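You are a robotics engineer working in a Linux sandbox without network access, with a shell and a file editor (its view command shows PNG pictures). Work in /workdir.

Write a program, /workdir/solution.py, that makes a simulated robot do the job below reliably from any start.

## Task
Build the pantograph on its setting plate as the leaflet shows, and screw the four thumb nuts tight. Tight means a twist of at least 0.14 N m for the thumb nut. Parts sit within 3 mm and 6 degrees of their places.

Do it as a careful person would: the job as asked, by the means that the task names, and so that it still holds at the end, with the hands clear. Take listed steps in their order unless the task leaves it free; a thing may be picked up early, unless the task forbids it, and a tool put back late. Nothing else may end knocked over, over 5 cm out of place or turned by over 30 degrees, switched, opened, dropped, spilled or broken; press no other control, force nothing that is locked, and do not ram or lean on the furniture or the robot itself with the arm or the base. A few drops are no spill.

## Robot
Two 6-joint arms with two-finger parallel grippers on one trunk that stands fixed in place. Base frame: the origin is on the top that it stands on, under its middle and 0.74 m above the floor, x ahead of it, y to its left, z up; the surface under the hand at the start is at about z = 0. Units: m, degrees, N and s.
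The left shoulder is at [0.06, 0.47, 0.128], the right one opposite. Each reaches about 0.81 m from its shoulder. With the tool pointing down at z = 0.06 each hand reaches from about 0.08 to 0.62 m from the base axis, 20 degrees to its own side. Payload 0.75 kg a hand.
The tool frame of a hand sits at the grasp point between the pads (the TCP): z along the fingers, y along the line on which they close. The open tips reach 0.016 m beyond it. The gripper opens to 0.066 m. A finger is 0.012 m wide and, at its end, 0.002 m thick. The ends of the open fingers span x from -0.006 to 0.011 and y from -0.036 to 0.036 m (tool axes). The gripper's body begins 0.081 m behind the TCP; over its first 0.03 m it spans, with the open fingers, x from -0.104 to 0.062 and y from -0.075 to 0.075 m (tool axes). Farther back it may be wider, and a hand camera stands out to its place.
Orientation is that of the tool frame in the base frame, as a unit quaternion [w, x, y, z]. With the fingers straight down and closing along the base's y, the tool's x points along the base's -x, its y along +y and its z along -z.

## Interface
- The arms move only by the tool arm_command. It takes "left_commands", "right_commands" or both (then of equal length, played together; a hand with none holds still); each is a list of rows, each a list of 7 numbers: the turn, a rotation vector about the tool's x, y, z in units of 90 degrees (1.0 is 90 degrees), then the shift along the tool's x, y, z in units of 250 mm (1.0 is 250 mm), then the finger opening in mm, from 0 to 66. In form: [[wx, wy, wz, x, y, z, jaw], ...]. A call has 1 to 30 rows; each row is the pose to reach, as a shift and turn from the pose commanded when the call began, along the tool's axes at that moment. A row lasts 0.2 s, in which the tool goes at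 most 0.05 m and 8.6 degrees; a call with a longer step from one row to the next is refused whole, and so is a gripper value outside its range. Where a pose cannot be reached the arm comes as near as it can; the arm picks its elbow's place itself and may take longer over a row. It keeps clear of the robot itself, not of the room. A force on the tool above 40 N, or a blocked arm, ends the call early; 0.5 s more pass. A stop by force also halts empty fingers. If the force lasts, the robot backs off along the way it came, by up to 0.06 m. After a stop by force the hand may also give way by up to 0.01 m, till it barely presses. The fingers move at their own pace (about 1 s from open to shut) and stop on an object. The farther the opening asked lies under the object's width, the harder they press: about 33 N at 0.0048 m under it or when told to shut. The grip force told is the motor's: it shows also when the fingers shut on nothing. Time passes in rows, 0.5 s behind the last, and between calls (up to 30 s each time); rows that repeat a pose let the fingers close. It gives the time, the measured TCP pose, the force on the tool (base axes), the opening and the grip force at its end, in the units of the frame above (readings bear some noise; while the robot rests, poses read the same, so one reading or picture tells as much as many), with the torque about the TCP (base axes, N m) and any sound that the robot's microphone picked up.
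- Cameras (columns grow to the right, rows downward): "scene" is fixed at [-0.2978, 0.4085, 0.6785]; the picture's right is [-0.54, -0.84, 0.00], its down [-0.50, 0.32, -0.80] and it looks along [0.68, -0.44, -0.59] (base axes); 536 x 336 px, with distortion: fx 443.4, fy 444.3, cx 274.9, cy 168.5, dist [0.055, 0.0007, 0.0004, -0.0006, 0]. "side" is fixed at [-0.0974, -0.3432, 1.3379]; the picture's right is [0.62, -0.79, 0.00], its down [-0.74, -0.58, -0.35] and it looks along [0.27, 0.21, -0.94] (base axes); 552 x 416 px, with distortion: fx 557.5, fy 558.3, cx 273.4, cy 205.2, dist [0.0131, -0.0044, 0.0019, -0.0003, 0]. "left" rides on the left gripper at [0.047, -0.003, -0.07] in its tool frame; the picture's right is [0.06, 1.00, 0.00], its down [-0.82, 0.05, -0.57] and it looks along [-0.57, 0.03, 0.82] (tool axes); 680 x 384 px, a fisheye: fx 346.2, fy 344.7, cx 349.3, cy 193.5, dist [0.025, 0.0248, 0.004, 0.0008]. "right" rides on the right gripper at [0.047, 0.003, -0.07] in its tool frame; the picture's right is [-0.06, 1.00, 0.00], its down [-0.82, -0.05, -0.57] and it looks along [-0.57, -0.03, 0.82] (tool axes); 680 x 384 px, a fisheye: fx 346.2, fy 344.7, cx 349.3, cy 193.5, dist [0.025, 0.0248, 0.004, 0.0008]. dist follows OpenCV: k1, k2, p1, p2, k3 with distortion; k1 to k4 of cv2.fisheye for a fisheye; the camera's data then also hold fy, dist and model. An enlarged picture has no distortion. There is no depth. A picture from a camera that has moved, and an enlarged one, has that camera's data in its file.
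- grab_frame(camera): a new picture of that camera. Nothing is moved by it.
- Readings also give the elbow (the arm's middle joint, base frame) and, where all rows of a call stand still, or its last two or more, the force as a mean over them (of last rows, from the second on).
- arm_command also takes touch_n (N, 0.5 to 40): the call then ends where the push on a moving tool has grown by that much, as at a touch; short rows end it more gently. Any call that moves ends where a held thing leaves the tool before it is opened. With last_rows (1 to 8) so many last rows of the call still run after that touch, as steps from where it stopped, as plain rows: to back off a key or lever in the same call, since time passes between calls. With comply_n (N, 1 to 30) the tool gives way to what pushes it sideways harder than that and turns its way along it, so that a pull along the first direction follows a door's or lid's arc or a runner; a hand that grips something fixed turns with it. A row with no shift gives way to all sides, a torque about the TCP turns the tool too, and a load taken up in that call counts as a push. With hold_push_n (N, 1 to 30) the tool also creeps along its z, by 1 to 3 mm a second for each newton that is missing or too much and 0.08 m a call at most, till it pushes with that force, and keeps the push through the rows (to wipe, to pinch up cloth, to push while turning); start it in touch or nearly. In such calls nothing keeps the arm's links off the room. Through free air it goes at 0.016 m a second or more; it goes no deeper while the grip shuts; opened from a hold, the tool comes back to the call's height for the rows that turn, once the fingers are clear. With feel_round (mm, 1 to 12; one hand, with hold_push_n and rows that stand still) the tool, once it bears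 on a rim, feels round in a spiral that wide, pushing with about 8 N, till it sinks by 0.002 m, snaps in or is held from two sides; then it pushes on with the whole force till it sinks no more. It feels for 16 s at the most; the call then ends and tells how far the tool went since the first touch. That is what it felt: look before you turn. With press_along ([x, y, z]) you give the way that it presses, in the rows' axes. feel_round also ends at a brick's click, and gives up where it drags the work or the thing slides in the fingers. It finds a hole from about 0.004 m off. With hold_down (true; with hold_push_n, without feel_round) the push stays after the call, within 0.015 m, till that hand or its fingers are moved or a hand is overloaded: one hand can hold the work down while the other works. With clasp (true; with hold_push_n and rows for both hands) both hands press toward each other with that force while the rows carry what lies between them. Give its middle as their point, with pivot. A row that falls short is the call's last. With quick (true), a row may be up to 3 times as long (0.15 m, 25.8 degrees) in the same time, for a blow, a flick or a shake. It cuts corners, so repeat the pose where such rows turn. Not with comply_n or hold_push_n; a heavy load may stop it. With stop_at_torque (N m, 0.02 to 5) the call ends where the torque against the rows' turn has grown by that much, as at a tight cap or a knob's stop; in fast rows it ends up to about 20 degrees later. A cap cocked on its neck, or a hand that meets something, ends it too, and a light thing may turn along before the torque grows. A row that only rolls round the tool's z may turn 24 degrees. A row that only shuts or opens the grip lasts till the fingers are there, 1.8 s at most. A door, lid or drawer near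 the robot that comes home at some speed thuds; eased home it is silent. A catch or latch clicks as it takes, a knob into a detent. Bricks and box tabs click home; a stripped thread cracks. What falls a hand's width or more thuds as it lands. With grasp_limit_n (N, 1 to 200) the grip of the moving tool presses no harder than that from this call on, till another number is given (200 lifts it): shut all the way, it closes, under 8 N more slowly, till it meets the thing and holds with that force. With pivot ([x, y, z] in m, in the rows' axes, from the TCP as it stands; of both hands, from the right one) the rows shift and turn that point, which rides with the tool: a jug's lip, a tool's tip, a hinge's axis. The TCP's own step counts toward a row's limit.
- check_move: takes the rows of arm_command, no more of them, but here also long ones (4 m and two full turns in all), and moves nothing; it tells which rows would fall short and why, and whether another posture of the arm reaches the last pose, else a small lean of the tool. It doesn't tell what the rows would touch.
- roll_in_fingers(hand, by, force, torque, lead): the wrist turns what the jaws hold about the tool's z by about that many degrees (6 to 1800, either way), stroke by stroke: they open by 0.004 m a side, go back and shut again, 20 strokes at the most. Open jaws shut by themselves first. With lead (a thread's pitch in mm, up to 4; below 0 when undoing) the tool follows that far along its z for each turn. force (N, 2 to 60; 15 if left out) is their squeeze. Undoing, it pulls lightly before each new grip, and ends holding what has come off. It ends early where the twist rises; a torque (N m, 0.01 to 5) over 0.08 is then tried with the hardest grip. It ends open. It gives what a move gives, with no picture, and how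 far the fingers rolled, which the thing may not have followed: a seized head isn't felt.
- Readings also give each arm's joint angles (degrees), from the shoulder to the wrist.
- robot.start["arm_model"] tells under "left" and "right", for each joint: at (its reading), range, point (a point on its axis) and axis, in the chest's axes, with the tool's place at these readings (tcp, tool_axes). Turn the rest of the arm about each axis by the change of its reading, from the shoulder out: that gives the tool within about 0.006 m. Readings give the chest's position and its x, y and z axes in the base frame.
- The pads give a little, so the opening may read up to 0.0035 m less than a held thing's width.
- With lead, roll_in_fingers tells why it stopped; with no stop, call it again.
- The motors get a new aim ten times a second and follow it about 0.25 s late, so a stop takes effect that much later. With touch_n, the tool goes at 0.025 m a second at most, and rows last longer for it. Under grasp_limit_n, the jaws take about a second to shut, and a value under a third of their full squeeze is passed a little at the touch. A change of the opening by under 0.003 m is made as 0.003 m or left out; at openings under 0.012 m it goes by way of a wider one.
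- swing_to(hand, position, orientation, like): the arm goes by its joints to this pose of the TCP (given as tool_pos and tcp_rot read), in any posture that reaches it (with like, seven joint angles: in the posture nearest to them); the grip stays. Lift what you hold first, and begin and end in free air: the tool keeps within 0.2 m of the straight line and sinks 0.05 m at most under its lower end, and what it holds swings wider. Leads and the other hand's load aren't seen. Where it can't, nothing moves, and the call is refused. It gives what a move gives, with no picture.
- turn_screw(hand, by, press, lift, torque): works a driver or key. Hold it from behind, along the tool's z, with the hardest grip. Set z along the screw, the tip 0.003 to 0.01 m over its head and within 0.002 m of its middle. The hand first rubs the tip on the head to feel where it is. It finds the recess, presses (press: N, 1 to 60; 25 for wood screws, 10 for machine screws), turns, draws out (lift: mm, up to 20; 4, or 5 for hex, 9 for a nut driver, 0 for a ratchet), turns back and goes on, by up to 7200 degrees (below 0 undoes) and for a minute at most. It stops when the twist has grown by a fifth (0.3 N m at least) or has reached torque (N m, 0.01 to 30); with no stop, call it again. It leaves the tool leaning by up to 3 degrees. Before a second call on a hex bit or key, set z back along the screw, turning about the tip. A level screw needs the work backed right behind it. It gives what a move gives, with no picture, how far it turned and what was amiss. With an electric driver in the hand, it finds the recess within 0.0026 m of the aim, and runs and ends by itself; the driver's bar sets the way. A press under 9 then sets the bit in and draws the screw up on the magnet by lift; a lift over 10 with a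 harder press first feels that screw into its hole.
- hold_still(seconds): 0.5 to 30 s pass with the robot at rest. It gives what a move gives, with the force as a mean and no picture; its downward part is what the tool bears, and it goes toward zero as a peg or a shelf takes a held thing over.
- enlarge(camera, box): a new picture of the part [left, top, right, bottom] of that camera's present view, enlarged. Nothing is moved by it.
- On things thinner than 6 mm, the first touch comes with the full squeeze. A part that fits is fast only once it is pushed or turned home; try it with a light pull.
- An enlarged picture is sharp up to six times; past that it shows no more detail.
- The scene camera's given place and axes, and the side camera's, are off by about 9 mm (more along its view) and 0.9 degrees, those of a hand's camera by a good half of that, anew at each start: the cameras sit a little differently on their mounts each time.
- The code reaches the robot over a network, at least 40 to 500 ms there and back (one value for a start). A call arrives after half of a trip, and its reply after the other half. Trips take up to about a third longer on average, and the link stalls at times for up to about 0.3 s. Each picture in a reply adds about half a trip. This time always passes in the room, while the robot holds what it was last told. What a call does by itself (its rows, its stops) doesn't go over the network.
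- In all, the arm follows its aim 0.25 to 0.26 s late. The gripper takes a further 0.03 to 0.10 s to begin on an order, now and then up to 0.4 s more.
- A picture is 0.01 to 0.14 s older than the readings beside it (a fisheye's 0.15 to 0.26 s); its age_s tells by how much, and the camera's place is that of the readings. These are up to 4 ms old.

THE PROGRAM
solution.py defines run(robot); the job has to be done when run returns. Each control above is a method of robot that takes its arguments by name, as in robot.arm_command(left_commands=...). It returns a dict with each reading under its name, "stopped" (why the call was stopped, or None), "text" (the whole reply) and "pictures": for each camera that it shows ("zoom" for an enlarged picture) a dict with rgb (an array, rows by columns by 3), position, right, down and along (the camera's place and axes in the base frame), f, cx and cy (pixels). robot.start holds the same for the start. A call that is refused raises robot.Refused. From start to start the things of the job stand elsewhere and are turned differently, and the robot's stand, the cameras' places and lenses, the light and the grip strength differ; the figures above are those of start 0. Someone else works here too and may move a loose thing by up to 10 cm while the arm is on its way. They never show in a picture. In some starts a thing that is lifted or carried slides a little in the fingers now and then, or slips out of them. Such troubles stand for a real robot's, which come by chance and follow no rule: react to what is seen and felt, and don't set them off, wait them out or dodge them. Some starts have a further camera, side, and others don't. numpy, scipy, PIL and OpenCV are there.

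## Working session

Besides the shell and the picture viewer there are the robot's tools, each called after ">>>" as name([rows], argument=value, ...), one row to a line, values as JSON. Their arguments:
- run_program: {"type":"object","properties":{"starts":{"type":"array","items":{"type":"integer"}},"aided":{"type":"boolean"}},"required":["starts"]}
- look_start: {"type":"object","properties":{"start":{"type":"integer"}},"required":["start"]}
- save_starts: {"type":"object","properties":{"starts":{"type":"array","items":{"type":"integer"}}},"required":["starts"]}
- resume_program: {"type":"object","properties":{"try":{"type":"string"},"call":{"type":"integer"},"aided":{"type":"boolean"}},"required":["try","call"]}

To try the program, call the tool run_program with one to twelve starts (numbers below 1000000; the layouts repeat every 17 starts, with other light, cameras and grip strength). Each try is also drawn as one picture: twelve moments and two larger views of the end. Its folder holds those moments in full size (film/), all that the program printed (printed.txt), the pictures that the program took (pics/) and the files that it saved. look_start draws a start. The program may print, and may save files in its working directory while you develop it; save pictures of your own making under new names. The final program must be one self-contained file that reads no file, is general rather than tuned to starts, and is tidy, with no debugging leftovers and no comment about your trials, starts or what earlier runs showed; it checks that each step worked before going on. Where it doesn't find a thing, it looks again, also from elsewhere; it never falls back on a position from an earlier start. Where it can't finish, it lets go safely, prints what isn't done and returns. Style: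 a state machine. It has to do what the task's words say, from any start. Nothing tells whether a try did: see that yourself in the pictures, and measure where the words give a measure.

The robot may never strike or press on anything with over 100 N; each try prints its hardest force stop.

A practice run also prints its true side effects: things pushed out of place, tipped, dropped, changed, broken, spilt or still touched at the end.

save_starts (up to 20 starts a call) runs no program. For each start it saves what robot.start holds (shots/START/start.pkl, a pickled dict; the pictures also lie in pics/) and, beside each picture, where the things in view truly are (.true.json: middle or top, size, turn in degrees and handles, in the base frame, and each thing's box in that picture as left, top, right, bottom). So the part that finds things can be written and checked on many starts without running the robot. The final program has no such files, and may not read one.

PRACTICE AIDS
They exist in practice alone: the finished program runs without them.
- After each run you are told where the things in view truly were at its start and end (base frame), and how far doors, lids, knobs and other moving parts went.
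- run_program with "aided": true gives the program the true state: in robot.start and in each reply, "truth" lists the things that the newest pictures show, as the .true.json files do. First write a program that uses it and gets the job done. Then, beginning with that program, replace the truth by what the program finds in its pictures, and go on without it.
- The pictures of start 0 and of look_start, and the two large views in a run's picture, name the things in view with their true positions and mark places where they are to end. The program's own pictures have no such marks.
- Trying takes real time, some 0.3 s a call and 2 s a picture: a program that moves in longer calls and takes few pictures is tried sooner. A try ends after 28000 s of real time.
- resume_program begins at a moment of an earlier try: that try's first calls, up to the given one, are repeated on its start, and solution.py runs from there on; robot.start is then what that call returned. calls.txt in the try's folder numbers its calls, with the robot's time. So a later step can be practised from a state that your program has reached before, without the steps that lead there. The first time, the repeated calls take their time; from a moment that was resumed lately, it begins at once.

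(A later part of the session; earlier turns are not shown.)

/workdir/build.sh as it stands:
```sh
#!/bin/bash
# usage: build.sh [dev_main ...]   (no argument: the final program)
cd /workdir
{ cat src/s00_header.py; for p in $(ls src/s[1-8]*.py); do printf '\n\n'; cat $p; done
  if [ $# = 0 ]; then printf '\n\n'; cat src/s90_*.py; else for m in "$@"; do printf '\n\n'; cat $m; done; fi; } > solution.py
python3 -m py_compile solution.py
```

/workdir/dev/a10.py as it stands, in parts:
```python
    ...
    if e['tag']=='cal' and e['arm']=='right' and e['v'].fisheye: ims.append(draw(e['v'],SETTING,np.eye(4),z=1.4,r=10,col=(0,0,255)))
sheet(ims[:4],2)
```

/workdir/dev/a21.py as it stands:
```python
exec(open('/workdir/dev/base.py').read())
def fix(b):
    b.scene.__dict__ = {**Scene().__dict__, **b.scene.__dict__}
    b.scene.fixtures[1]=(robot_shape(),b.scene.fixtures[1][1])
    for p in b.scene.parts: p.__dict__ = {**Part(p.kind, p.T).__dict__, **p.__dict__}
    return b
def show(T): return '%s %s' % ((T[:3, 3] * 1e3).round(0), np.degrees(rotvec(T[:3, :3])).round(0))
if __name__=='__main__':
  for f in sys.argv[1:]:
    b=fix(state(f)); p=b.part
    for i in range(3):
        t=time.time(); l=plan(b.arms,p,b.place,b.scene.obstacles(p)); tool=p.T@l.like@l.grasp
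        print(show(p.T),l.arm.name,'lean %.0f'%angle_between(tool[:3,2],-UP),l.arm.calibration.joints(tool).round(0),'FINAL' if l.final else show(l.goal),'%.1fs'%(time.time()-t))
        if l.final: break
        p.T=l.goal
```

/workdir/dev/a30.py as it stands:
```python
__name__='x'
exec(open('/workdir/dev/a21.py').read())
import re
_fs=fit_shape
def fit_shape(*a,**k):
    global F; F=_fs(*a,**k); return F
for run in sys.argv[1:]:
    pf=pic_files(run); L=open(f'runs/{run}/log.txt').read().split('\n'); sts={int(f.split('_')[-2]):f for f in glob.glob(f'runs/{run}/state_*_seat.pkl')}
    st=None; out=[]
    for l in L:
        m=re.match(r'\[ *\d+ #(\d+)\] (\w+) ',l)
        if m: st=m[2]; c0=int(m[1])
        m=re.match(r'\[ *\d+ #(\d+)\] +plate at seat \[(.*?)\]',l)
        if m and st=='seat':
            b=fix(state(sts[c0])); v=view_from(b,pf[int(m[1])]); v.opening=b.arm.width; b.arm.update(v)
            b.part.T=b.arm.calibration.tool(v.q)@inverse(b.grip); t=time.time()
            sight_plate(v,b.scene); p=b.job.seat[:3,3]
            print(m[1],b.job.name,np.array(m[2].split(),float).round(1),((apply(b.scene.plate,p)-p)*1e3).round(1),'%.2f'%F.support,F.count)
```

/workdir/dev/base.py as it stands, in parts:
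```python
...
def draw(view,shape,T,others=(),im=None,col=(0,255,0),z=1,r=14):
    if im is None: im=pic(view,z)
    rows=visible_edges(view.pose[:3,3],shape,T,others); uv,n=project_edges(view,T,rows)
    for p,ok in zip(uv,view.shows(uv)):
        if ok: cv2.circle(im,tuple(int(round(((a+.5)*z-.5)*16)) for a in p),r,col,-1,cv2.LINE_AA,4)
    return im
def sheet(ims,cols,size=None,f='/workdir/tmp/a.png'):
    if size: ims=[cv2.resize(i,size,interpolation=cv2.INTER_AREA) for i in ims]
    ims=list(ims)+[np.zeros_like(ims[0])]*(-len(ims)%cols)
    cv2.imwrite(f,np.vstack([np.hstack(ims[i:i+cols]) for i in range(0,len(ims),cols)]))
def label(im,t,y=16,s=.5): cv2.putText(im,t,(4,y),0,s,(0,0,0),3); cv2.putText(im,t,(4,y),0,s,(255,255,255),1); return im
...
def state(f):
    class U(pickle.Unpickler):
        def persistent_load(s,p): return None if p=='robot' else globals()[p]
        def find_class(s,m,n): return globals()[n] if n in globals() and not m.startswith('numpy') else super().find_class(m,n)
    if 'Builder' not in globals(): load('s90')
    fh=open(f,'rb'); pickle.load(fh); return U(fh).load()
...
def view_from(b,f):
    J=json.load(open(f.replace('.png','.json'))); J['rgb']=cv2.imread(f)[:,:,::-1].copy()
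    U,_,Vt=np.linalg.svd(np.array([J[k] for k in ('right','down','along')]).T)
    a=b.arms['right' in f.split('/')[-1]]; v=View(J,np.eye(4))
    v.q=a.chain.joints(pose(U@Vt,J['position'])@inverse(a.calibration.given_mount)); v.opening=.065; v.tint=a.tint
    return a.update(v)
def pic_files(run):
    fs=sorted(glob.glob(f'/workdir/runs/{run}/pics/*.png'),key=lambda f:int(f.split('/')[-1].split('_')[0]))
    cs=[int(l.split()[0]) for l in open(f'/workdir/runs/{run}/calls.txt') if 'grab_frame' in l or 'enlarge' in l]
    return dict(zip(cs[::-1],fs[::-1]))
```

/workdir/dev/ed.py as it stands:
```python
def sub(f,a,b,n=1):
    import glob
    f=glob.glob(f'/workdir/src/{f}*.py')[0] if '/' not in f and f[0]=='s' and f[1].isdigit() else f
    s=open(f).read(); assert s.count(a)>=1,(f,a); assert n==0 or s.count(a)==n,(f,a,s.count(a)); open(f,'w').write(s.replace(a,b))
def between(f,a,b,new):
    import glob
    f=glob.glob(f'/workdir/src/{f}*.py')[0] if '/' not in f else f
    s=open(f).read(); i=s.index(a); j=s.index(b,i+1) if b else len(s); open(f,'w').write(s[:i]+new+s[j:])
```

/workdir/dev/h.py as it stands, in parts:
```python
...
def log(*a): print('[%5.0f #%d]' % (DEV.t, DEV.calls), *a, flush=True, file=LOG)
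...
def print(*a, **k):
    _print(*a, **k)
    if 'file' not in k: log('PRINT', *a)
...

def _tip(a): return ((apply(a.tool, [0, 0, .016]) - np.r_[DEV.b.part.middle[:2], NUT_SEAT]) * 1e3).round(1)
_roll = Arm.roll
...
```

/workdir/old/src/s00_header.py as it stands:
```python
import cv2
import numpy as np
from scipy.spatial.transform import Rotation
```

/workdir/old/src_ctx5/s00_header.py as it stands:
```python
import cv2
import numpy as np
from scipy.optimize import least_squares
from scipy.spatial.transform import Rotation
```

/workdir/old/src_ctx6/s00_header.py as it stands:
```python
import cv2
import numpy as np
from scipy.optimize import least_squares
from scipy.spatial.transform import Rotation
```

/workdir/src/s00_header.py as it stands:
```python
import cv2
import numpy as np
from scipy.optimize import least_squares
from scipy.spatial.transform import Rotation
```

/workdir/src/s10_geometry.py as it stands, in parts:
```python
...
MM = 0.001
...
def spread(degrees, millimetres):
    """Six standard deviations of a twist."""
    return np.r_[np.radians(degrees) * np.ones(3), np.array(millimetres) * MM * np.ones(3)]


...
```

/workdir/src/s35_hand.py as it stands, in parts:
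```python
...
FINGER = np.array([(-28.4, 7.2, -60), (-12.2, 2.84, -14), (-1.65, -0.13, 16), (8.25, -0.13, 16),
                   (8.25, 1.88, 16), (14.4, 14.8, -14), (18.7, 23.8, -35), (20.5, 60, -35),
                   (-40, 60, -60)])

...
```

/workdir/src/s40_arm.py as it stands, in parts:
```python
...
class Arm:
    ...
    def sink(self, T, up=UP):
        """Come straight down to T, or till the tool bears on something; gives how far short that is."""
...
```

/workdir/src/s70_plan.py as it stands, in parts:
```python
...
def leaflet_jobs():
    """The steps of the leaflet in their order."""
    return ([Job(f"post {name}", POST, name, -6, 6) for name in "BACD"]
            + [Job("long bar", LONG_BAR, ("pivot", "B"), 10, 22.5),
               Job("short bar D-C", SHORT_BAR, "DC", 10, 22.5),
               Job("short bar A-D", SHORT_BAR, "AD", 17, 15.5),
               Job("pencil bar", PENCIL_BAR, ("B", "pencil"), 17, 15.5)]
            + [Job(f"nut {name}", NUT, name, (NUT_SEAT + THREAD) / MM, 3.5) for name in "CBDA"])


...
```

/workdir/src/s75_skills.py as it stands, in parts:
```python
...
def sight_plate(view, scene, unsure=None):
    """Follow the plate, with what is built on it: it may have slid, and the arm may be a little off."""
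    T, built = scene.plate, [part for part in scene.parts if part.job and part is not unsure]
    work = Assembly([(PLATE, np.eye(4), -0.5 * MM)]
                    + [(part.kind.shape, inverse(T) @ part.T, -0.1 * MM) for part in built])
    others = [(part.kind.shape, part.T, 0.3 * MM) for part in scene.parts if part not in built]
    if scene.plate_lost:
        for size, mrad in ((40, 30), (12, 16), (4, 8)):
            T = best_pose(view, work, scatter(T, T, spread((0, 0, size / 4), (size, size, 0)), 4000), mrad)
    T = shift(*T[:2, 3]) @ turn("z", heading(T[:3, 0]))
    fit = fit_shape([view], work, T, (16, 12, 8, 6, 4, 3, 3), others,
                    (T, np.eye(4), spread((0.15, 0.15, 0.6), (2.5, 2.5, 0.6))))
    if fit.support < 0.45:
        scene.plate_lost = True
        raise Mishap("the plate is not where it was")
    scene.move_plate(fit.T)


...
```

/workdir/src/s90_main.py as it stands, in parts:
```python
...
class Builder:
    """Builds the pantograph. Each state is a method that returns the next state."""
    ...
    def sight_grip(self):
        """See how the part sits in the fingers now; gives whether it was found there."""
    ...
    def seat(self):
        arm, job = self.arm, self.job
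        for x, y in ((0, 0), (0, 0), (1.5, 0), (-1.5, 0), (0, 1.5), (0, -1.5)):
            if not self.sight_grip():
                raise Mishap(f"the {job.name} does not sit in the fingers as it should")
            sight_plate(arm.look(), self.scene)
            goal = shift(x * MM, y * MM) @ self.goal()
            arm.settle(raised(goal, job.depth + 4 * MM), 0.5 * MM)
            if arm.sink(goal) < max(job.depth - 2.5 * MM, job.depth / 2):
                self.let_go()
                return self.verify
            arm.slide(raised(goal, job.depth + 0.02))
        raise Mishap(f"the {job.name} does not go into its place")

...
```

```bash
cd /workdir && python3 - <<'E'
s=open('dev/a30.py').read()
s=s.replace("            sight_plate(v,b.scene); p=b.job.seat[:3,3]\n","""            p=b.job.seat[:3,3]
            try: sight_plate(v,b.scene)
            except Mishap: print('LOST',pf[int(m[1])])
            if F.support<.67: ims.append(label(draw(v,A[1],F.T,A[4],r=8),m[1]))
""").replace("global F; F=","global F,A; A=a; F=").replace("_fs=fit_shape","_fs=fit_shape; ims=[]")+"sheet(ims[:4],2)\n"
open('dev/a30.py','w').write(s)
E
python3 dev/a30.py 044_start1 044_start11 044_start3| tail -n +18
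```

```text
LOST /workdir/runs/044_start1/pics/906_right.png
844 nut D [ 0.5 -1.5 -0.2] [-0.3  0.8  0.1] 0.35 498
79 post B [-0.8 -0.5  0.4] [-0.1 -0.3  0. ] 0.83 69
115 post A [-0.2 -0.1  0. ] [-0.1  0.  -0.1] 0.98 60
154 post C [-0.4  0.8  0.3] [0.  0.3 0. ] 0.89 118
223 post D [-0.2  0.6  0.4] [0.2 0.4 0.8] 0.71 130
258 long bar [-0.   0.   0.4] [-0.   0.1  0.3] 0.80 252
296 short bar D-C [0.2 0.2 0.1] [-0.   0.4  0.2] 0.88 291
335 short bar A-D [-0.3 -0.3  0.3] [-0.1 -0.3  0.1] 0.84 283
406 pencil bar [-0.2  0.1 -0.2] [0.2 0.2 0.1] 0.81 214
455 nut C [-0.6  0.2 -0.3] [-0.1  0.  -0. ] 0.81 433
599 nut B [-0.2 -0.4 -0.1] [-0.4 -0.5  0.4] 0.82 214
771 nut D [-0.4 -0.2  0.1] [-0.4  0.  -0.1] 0.81 390
914 nut A [-0.4 -0.5 -0. ] [-0.2 -0.5  0.1] 0.87 268
82 post B [-1.  -0.1  0.1] [-0.7 -0.   0.3] 0.82 66
119 post A [-0.9  0.1  0.2] [-0.5 -0.   0.2] 1.00 69
159 post C [0.1 0.3 0. ] [ 0.1  0.3 -0. ] 0.86 127
206 post D [-0.2  0.4  0.7] [-0.1  0.1  0.5] 0.76 175
241 long bar [0.3 0.1 0.1] [ 0.2 -0.1 -0.1] 0.87 231
277 short bar D-C [ 0.2  0.1 -0.1] [-0.2 -0.  -0.3] 0.93 173
317 short bar A-D [-0.1 -0.5  0.3] [-0.  -0.7 -0.5] 0.78 83
389 pencil bar [-0.7  0.1 -0. ] [-0.3  0.1  0.1] 0.75 229
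429 nut C [-0.2  0.1 -0.1] [-0.5  0.2  0. ] 0.74 468
600 nut B [-0.2  0.1  0.2] [-0.7 -0.5  0. ] 0.75 463
761 nut D [-0.6 -0.6  0. ] [-0.4  0.3  0.2] 0.79 478
879 nut A [-0.2  0.1  0.3] [-1.2 -0.6  1.1] 0.50 278
```

View /workdir/tmp/a.png

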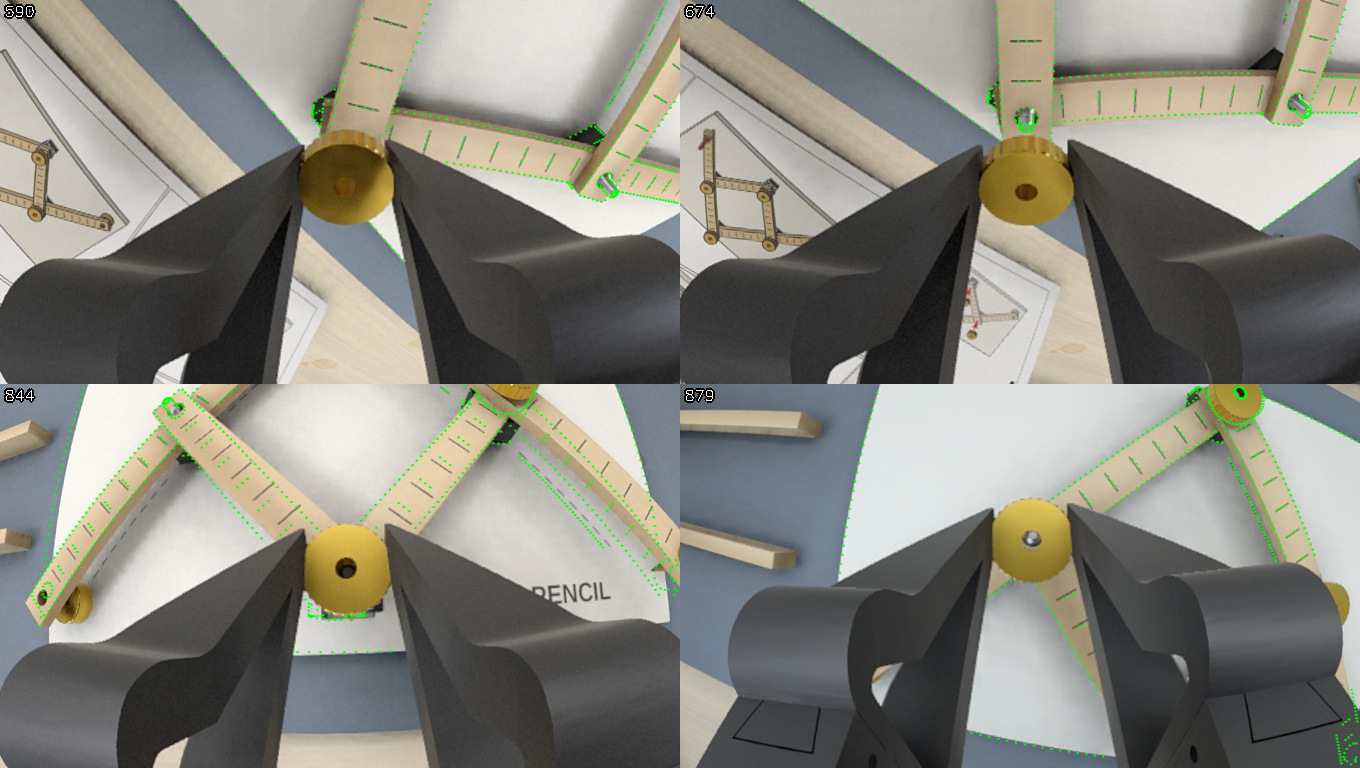

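```bash
cd /workdir && ./lg 044_start1 170 "" | awk '/#83[0-9]\]/{f=1} /#86[0-9]\]/{f=0} f' | cut -c8- | head -14; cat > /tmp/t.py <<'E'
__name__='x'
exec(open('/workdir/dev/a21.py').read())
pf=pic_files('044_start1'); b=fix(state(glob.glob('runs/044_start1/state_083*_seat.pkl')[0]))
print(b.arm.calibration.x[:6])
for c in (835,844): print(pf[c],view_from(b,pf[c]).q)
E
python3 /tmp/t.py
```

```text
#830] carry nut D right w 22.9
#833] seat nut D right w 21.7
#834] refit nut sup 0.95 n 73 moved [-0.71 0.3 -1.67] [-0.1 6.14 -0.1 ]
#835] plate at seat [ 0.29 -2.47 -1.17] [ 0.13 -0.19 0.56]
#837] settle 0.1,0.3,1.0 j2 80 rot [ 0.22 0.15 -0.24] F [1.2, 1.5, 2.5]
#841] sink -0.2,0.1,5.4 0.0,0.8,5.5 -0.0,1.3,2.0 0.3,1.6,2.0 j2 81 rot [ 0.76 -0.28 -0.08] F [-0.7, -0.5, 9.7]
#843] refit nut sup 0.86 n 73 moved [-0.15 0.05 0.13] [ 0. 0.69 -0.01]
#844] plate at seat [ 0.52 -1.47 -0.21] [0.05 0.01 0.22]
#848] settle 0.0,0.5,1.3 -0.1,-0.4,0.3 j2 80 rot [ 0.19 -0. -0.28] F [-0.6, 2.2, 3.5]
#853] sink -0.1,-0.1,4.5 -0.1,0.2,1.0 -0.1,0.3,0.9 -0.0,0.4,0.8 0.2,0.7,0.8 j2 80 rot [ 0.52 -0.28 -0.2 ] F [-1.4, 1.4, 8.5]
#855] verify nut D right w 35.7
#858] plate at seat [-0.41 -0.23 -0.57] [-0.05 0.05 -0.09]
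[ 0.05 -0.39  0.21  2.46  0.33  0.98]
/workdir/runs/044_start1/pics/897_right.png [ 85.32 -50.8   78.6  -55.7   70.92 -70.06]
/workdir/runs/044_start1/pics/906_right.png [ 82.82 -51.96  79.36 -50.08  67.4  -74.31]
```

```bash
cd /workdir && H=384 ./mont runs/044_start1/o0835*plate* runs/044_start1/o0844*plate*; cat runs/044_start1/pics/906_right.json | tr -d ' \n' | cut -c1-400; sed -n 841,846p runs/044_start1/calls.txt
```

```text
{"position":[0.2429,-0.0236,0.174],"right":[-0.0579,-0.9979,-0.029],"down":[-0.982,0.0622,-0.1781],"along":[0.1795,0.0182,-0.9836],"f":346.2,"cx":349.3,"cy":193.5,"fy":344.7,"dist":[0.025,0.0248,0.004,0.0008],"model":"fisheye","age_s":0.218}
841 1390.9 s swing_to
842 1392.3 s arm_command
843 1392.5 s enlarge
844 1393.2 s grab_frame
845 1394.5 s swing_to
846 1395.5 s swing_to
```

View /workdir/tmp/a.png

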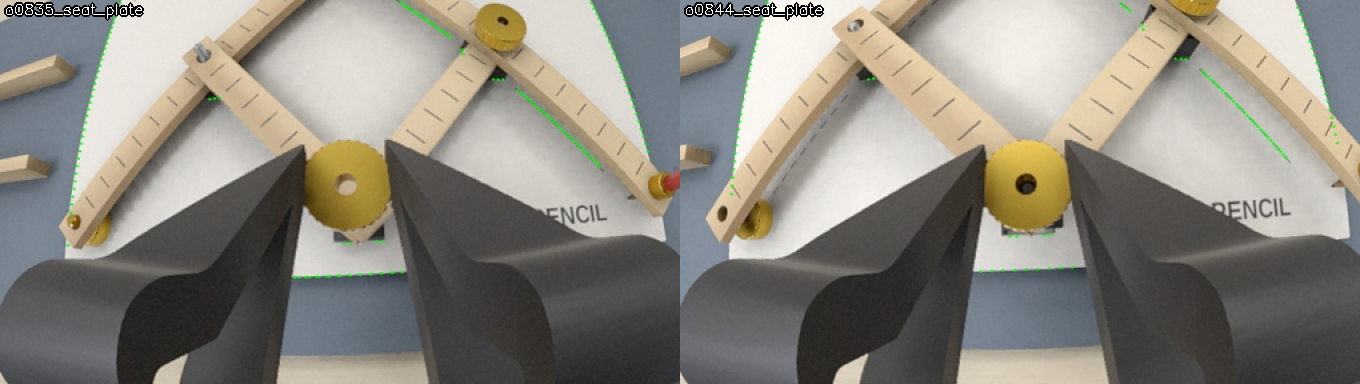

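```bash
cd /workdir && cat > /tmp/e.py <<'E'
exec(open('/workdir/dev/ed.py').read())
sub('s90',"""            if arm.sink(goal) < max(job.depth - 2.5 * MM, job.depth / 2):
""","""            arm.sink(goal)
            self.sight_grip()
            if (self.part.T - self.place)[2, 3] < max(job.depth - 2.5 * MM, 0.7 * job.depth):
""")
sub('s70',"/ MM, 3.5)","/ MM, 4.3)")
sub('s75',"(16, 12, 8, 6, 4, 3, 3), others,\n                    (T, np.eye(4), spread((0.15","(16, 12, 8, 6, 4, 4, 4), others,\n                    (T, np.eye(4), spread((0.15")
sub('s35',"(20.5, 60, -35),\n                   (-40, 60, -60)])","(20.5, 60, -35),\n                   (10, 75, -60), (-40, 75, -60)])")
sub('/workdir/dev/h.py',"def _tip(a)","""_let_go = Builder.let_go
def let_go(b):
    log('  letgo', (b.part.T - b.place)[:3, 3] * 1e3); _let_go(b)
Builder.let_go = let_go
def _tip(a)""")
E
python3 /tmp/e.py; python3 dev/a30.py 044_start3 044_start30| awk '{printf "%s ", $(NF-1)} END{print ""}'; for r in 044_start1 044_start11 044_start3 044_start30; do grep -A6 "\] seat nut" runs/$r/log.txt | grep sink | cut -c15-120 | sed 's/j2.*//'; done;  ./build.sh src/s90_main.py dev/h.py
```

```text
0.98 1.00 0.89 0.75 0.88 0.93 0.90 0.78 0.83 0.79 0.86 0.77 0.92 1.00 0.93 0.92 0.86 0.85 0.88 0.82 0.85 0.86 0.87 0.95 
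 sink -0.1,0.4,5.1 0.2,0.2,1.1 0.3,0.4,0.7 
 sink -0.6,0.5,4.6 0.0,1.5,4.1 0.6,1.9,3.0 1.0,2.4,3.0 
 sink 0.3,0.2,6.0 0.0,-0.2,1.3 0.1,-0.0,1.2 0.2,0.2,1.2 0.7,0.5,0.6 
 sink -0.2,0.1,5.4 0.0,0.8,5.5 -0.0,1.3,2.0 0.3,1.6,2.0 
 sink 0.2,-0.0,3.4 0.1,-0.3,0.9 0.3,-0.0,0.8 0.3,-0.1,0.7 0.4,-0.0,0.7 0.6,0.6,0.7 
 sink -0.7,-0.8,3.8 -0.2,0.2,0.5 
 sink 0.2,0.3,4.6 -0.1,0.1,0.7 
 sink 0.0,0.1,4.4 -0.1,0.1,1.3 0.3,0.4,1.2 0.6,0.6,0.9 1.0,0.7,0.6 
 sink 0.3,0.0,4.8 -0.0,-0.4,1.3 -0.0,0.0,0.6 
 sink -0.4,-0.3,3.5 0.4,-0.5,1.1 0.5,-0.1,1.0 0.4,0.0,0.7 0.4,0.3,0.6 
 sink 0.5,0.4,5.4 0.4,0.7,2.0 0.4,0.7,0.7 0.7,1.1,0.5 
 sink -0.5,0.3,4.4 0.4,0.5,1.8 0.7,0.7,1.8 1.3,0.8,1.6 1.5,1.0,1.6 
 sink 0.6,-0.2,5.1 0.5,0.0,3.0 0.2,0.5,0.3 
 sink -0.4,-0.0,3.0 -0.3,0.4,0.5 
 sink -0.1,-0.2,4.6 0.2,0.1,0.7 0.2,0.1,0.3 
 sink -0.2,-0.9,3.1 -0.0,-0.6,-0.3 
Traceback (most recent call last):
  File "/workdir/dev/a30.py", line 22, in <module>
    sheet(ims[:4],2)
    ~~~~~^^^^^^^^^^^
  File "<string>", line 21, in sheet
IndexError: list index out of range
```

>>> run_program(starts=[19,6,8,9])

```text
start 19: the program ran to its end; ended at 1466 s after 899 calls; force stops 0; side effects: none; picture: runs/045_start19/film.png
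truly, at the start (base frame, m): long bar middle [0.349, 0.346, 0.035], turned -2.0 degrees; short bar middle [0.346, 0.251, 0.035], turned -2.0 degrees; pencil bar middle [0.335, 0.298, 0.043], turned -2.0 degrees; short bar middle [0.351, 0.394, 0.035], turned -2.0 degrees; joint post middle [0.278, -0.371, 0.028], turned 96.0 degrees; joint post middle [0.359, -0.35, 0.028], turned 23.0 degrees; joint post middle [0.408, -0.246, 0.028], turned 132.0 degrees; joint post middle [0.162, -0.367, 0.024], turned 135.0 degrees; thumb nut middle [0.088, -0.244, 0.006], turned -154.0 degrees; thumb nut middle [0.282, -0.324, 0.015], turned -160.0 degrees; thumb nut middle [0.464, -0.313, 0.015], turned -111.0 degrees; thumb nut middle [0.341, -0.264, 0.015], turned -47.0 degrees; setting plate middle [0.338, 0.016, 0.026], turned -92.0 degrees; pantograph board middle [0.338, 0.016, 0.016], turned -92.0 degrees; pantograph leaflet middle [0.618, 0.018, 0.133], turned -92.0 degrees
truly, at the end (base frame, m): long bar middle [0.341, 0.091, 0.035], turned -44.0 degrees; short bar middle [0.295, -0.021, 0.034], turned -44.0 degrees; pencil bar middle [0.335, -0.06, 0.05], turned -140.0 degrees; short bar middle [0.298, 0.055, 0.041], turned -140.0 degrees; joint post middle [0.335, -0.059, 0.034], turned 176.0 degrees; joint post middle [0.34, 0.091, 0.034], turned 86.0 degrees; joint post middle [0.421, 0.014, 0.034], turned 177.0 degrees; joint post middle [0.255, 0.019, 0.034], turned -94.0 degrees; thumb nut middle [0.421, 0.014, 0.051], turned 144.0 degrees; thumb nut middle [0.335, -0.059, 0.051], turned -139.0 degrees; thumb nut middle [0.34, 0.091, 0.051], turned -58.0 degrees; thumb nut middle [0.255, 0.019, 0.051], turned -2.0 degrees
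The pantograph is built and its nuts are tight.

start 6: the program ran to its end; ended at 1654 s after 958 calls; force stops 1, the hardest at 49 N; side effects: none; picture: runs/045_start6/film.png
truly, at the start (base frame, m): long bar middle [0.326, 0.386, 0.035], turned 2.0 degrees; short bar middle [0.33, 0.292, 0.035], turned 2.0 degrees; pencil bar middle [0.316, 0.338, 0.043], turned 2.0 degrees; short bar middle [0.324, 0.434, 0.035], turned 2.0 degrees; joint post middle [0.319, -0.179, 0.028], turned -125.0 degrees; joint post middle [0.331, -0.367, 0.024], turned 149.0 degrees; joint post middle [0.244, -0.329, 0.028], turned -41.0 degrees; joint post middle [0.44, -0.26, 0.028], turned -73.0 degrees; thumb nut middle [0.206, -0.259, 0.015], turned -33.0 degrees; thumb nut middle [0.292, -0.258, 0.015], turned -107.0 degrees; thumb nut middle [0.384, -0.19, 0.015], turned 151.0 degrees; thumb nut middle [0.503, -0.311, 0.015], turned 177.0 degrees; setting plate middle [0.34, 0.057, 0.026], turned -88.0 degrees; pantograph board middle [0.34, 0.057, 0.016], turned -88.0 degrees; pantograph leaflet middle [0.608, 0.048, 0.133], turned -86.0 degrees
truly, at the end (base frame, m): long bar middle [0.337, 0.132, 0.035], turned 140.0 degrees; short bar middle [0.299, 0.018, 0.034], turned -40.0 degrees; pencil bar middle [0.342, -0.019, 0.05], turned -136.0 degrees; short bar middle [0.296, 0.092, 0.041], turned -135.0 degrees; joint post middle [0.423, 0.061, 0.034], turned 91.0 degrees; joint post middle [0.343, -0.018, 0.034], turned -180.0 degrees; joint post middle [0.337, 0.132, 0.034], turned -180.0 degrees; joint post middle [0.256, 0.054, 0.034], turned 0.0 degrees; thumb nut middle [0.256, 0.054, 0.051], turned -4.0 degrees; thumb nut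 middle [0.343, -0.018, 0.051], turned -88.0 degrees; thumb nut middle [0.423, 0.061, 0.051], turned 177.0 degrees; thumb nut middle [0.337, 0.132, 0.051], turned -154.0 degrees
pick: the left arm stopped: stopped in row 1 (left hand): the force on the tool passed its limit at 49 N (the readings are from after the stop); the commanded pose is now the measured one
The pantograph is built and its nuts are tight.

start 8: the program ran to its end; ended at 1626 s after 1032 calls; force stops 0; side effects: none; picture: runs/045_start8/film.png
truly, at the start (base frame, m): long bar middle [0.328, 0.295, 0.035], turned 2.0 degrees; short bar middle [0.332, 0.2, 0.035], turned 2.0 degrees; pencil bar middle [0.318, 0.247, 0.043], turned 2.0 degrees; short bar middle [0.326, 0.343, 0.035], turned 2.0 degrees; joint post middle [0.533, -0.276, 0.011], turned 17.0 degrees; joint post middle [0.416, -0.324, 0.028], turned 26.0 degrees; joint post middle [0.438, -0.43, 0.028], turned 65.0 degrees; joint post middle [0.214, -0.444, 0.028], turned -146.0 degrees; thumb nut middle [0.225, -0.377, 0.015], turned 28.0 degrees; thumb nut middle [0.329, -0.357, 0.015], turned -150.0 degrees; thumb nut middle [0.389, -0.393, 0.015], turned 167.0 degrees; thumb nut middle [0.339, -0.272, 0.015], turned -96.0 degrees; setting plate middle [0.342, -0.034, 0.026], turned -88.0 degrees; pantograph board middle [0.342, -0.034, 0.016], turned -88.0 degrees; pantograph leaflet middle [0.621, 0.007, 0.133], turned -89.0 degrees
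truly, at the end (base frame, m): long bar middle [0.339, 0.041, 0.035], turned -40.0 degrees; short bar middle [0.302, -0.074, 0.034], turned -40.0 degrees; pencil bar middle [0.345, -0.11, 0.05], turned -135.0 degrees; short bar middle [0.299, 0.002, 0.041], turned -136.0 degrees; joint post middle [0.345, -0.109, 0.034], turned -89.0 degrees; joint post middle [0.425, -0.03, 0.034], turned 91.0 degrees; joint post middle [0.259, -0.038, 0.034], turned 90.0 degrees; joint post middle [0.339, 0.041, 0.034], turned 0.0 degrees; thumb nut middle [0.259, -0.038, 0.051], turned 59.0 degrees; thumb nut middle [0.345, -0.109, 0.051], turned -113.0 degrees; thumb nut middle [0.425, -0.03, 0.051], turned -152.0 degrees; thumb nut middle [0.339, 0.041, 0.051], turned -64.0 degrees
The pantograph is built and its nuts are tight.

start 9: the program ran to its end; ended at 1875 s after 1019 calls; force stops 0; side effects: none; picture: runs/045_start9/film.png
truly, at the start (base frame, m): long bar middle [0.314, 0.319, 0.035], turned 4.0 degrees; short bar middle [0.322, 0.225, 0.035], turned 4.0 degrees; pencil bar middle [0.306, 0.271, 0.043], turned 4.0 degrees; short bar middle [0.311, 0.367, 0.035], turned 4.0 degrees; joint post middle [0.4, -0.309, 0.028], turned 112.0 degrees; joint post middle [0.349, -0.323, 0.028], turned 61.0 degrees; joint post middle [0.18, -0.235, 0.011], turned 169.0 degrees; joint post middle [0.372, -0.407, 0.028], turned 103.0 degrees; thumb nut middle [0.157, -0.328, 0.006], turned 139.0 degrees; thumb nut middle [0.233, -0.345, 0.015], turned 71.0 degrees; thumb nut middle [0.288, -0.433, 0.008], turned -69.0 degrees; thumb nut middle [0.398, -0.266, 0.015], turned -13.0 degrees; setting plate middle [0.339, -0.01, 0.026], turned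 -86.0 degrees; pantograph board middle [0.339, -0.01, 0.016], turned -86.0 degrees; pantograph leaflet middle [0.616, -0.027, 0.133], turned -87.0 degrees
truly, at the end (base frame, m): long bar middle [0.334, 0.065, 0.035], turned -38.0 degrees; short bar middle [0.3, -0.051, 0.034], turned -38.0 degrees; pencil bar middle [0.344, -0.085, 0.05], turned -134.0 degrees; short bar middle [0.294, 0.025, 0.041], turned -134.0 degrees; joint post middle [0.344, -0.085, 0.034], turned -176.0 degrees; joint post middle [0.422, -0.004, 0.034], turned 93.0 degrees; joint post middle [0.256, -0.016, 0.034], turned -178.0 degrees; joint post middle [0.333, 0.065, 0.034], turned -178.0 degrees; thumb nut middle [0.344, -0.085, 0.051], turned 153.0 degrees; thumb nut middle [0.256, -0.016, 0.051], turned 86.0 degrees; thumb nut middle [0.333, 0.065, 0.051], turned 62.0 degrees; thumb nut middle [0.422, -0.004, 0.051], turned 9.0 degrees
The pantograph is built and its nuts are tight.
```

```bash
cd /workdir; ./sm 045 330
```

```text
== 045_start19
#0 : find_plate survey#48
#59 post B: I.78 r20 P Ss V.73
#100 post A: I.76 r20 P Ss V.73
#138 post C: I.80 r0 P Ss V.78
#173 post D: I.73 r31 P Ss V.69
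#212 long bar: I.99 l1 P Ss V.95
#256 short bar D-C: I.96 l0 P Ss V.94
#293 short bar A-D: I.85 l0 P Ss V.89
#329 pencil bar: I.95 l26 P Ss V.88
#369 nut C: I.82 r0 P Ss V.83 R........(77:0.27) V.77
#492 nut B: I.94 r20 P Ss V.75 R........(29:0.27) V.89
#646 nut D: I.90 r0 P Ss V.69 R........(68:0.30) V.69
#780 nut A: I.91 r20 P Ss V.87 R........(49:0.27) V.77 retire <#899 The pantograph is built and its nuts are tight.> END 1466s
== 045_start6
#0 : find_plate survey#48
#64 post B: I.84 r30 P Ss V.73
#105 post A: I.70 r30 P Ss V.75
#148 post C: I.77 r31 P Ss V.79
#191 post D: I.78 r0 P Ss V.72
#227 long bar: I.96 l0 P <#249 pick: the left arm stopped: stopped in row 1 (left hand): the force on the > I.96 l1 P Ss V.89
#298 short bar D-C: I.91 l0 P Ss V.87
#336 short bar A-D: I.97 l0 P Ss V.86
#377 pencil bar: I.95 l5 P Ss V.89
#419 nut C: I.90 r0 P Ss V.86 R........(77:0.32) V.80
#546 nut B: I.97 r30 P Ss V.83 R........(60:0.28) V.76
#680 nut D: I.99 r0 P Ss V.82 R........(72:0.29) V.75
#813 nut A: I.85 r30 P Ss V.78 R........(80:0.29) V.84 retire <#958 The pantograph is built and its nuts are tight.> END 1654s
== 045_start8
#0 : find_plate survey#48
#57 post B: I.82 r5 P Ss V.73
#93 post A: I.86 r20 P Ss V.74
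#132 post C: I.76 r15 P down I.65 r50 P Ss V.70
#201 post D: I.77 r0 P Ss V.75
#238 long bar: I.98 l0 P Ss V.93
#281 short bar D-C: I.99 l10 P Ss V.96
#322 short bar A-D: I.94 l0 P Ss V.91
#363 pencil bar: I.90 l0 P down I.89 r4 P Ss V.85
#435 nut C: I.89 r0 P Ss V.83 R........(72:0.30) V.75
#571 nut B: I.90 r5 P Ss V.83 R.........(66:0.29) V.81
#745 nut D: I.94 r0 P Ss V.68 R.........(49:0.29) V.63
#892 nut A: I.91 r10 P Ss V.83 R........(70:0.27) V.78 retire <#1032 The pantograph is built and its nuts are tight.> END 1626s
== 045_start9
#0 : find_plate survey#48
#61 post B: I.80 r10 P Ss V.74
#102 post A: I.80 r10 P Ss V.77
#137 post C: I.76 r0 P Ss V.72
#175 post D: I.71 r50 P Ss V.70
#213 long bar: I.94 l0 P Ss V.92
#259 short bar D-C: I.95 l5 P Ss V.91
#299 short bar A-D: I.84 l0 P Ss V.87
#339 pencil bar: I.93 l0 P down I.87 r4 P Ss V.89
#405 nut C: I.94 r5 P Ss V.79 R.........(57:0.28) V.81
#556 nut B: I.81 r10 P Ss V.86 R..........(19:0.28) V.77
#727 nut D: I.89 r0 P Ss V.86 R........(66:0.27) V.66 R..(24:0.29) V.84
#891 nut A: I.99 r5 P Ss V.78 R........(63:0.28) V.78 retire <#1019 The pantograph is built and its nuts are tight.> END 1875s
```

```bash
cd /workdir && ls runs | tail -12 && wc -l src/* solution.py && cat build.sh
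```

```text
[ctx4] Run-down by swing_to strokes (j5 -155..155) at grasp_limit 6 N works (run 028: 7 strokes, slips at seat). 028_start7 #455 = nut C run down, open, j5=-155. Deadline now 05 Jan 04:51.
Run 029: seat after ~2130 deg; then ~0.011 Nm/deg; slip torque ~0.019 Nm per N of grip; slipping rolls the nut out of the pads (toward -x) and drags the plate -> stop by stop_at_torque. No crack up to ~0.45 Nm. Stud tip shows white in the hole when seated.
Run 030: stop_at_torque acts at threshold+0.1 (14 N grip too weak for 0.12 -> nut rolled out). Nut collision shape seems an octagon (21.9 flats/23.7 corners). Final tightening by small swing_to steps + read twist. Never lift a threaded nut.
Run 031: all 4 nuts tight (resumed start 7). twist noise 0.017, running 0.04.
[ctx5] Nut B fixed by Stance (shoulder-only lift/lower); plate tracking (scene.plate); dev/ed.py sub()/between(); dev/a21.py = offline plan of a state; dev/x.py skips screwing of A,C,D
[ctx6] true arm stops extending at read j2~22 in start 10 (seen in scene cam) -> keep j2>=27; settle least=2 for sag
040_start10
041_start10
042_start10
043_start10
044_start1
044_start11
044_start3
044_start30
045_start19
045_start6
045_start8
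045_start9
     4 src/s00_header.py
   107 src/s10_geometry.py
   378 src/s20_vision.py
    87 src/s30_models.py
    34 src/s35_hand.py
    47 src/s38_kinds.py
   308 src/s40_arm.py
    83 src/s45_calibrate.py
   199 src/s50_finding.py
    78 src/s60_space.py
    88 src/s65_scene.py
   107 src/s70_plan.py
   143 src/s75_skills.py
   356 src/s90_main.py
  2198 solution.py
  4217 total
#!/bin/bash
# usage: build.sh [dev_main ...]   (no argument: the final program)
cd /workdir
{ cat src/s00_header.py; for p in $(ls src/s[1-8]*.py); do printf '\n\n'; cat $p; done
  if [ $# = 0 ]; then printf '\n\n'; cat src/s90_*.py; else for m in "$@"; do printf '\n\n'; cat $m; done; fi; } > solution.py
python3 -m py_compile solution.py
```

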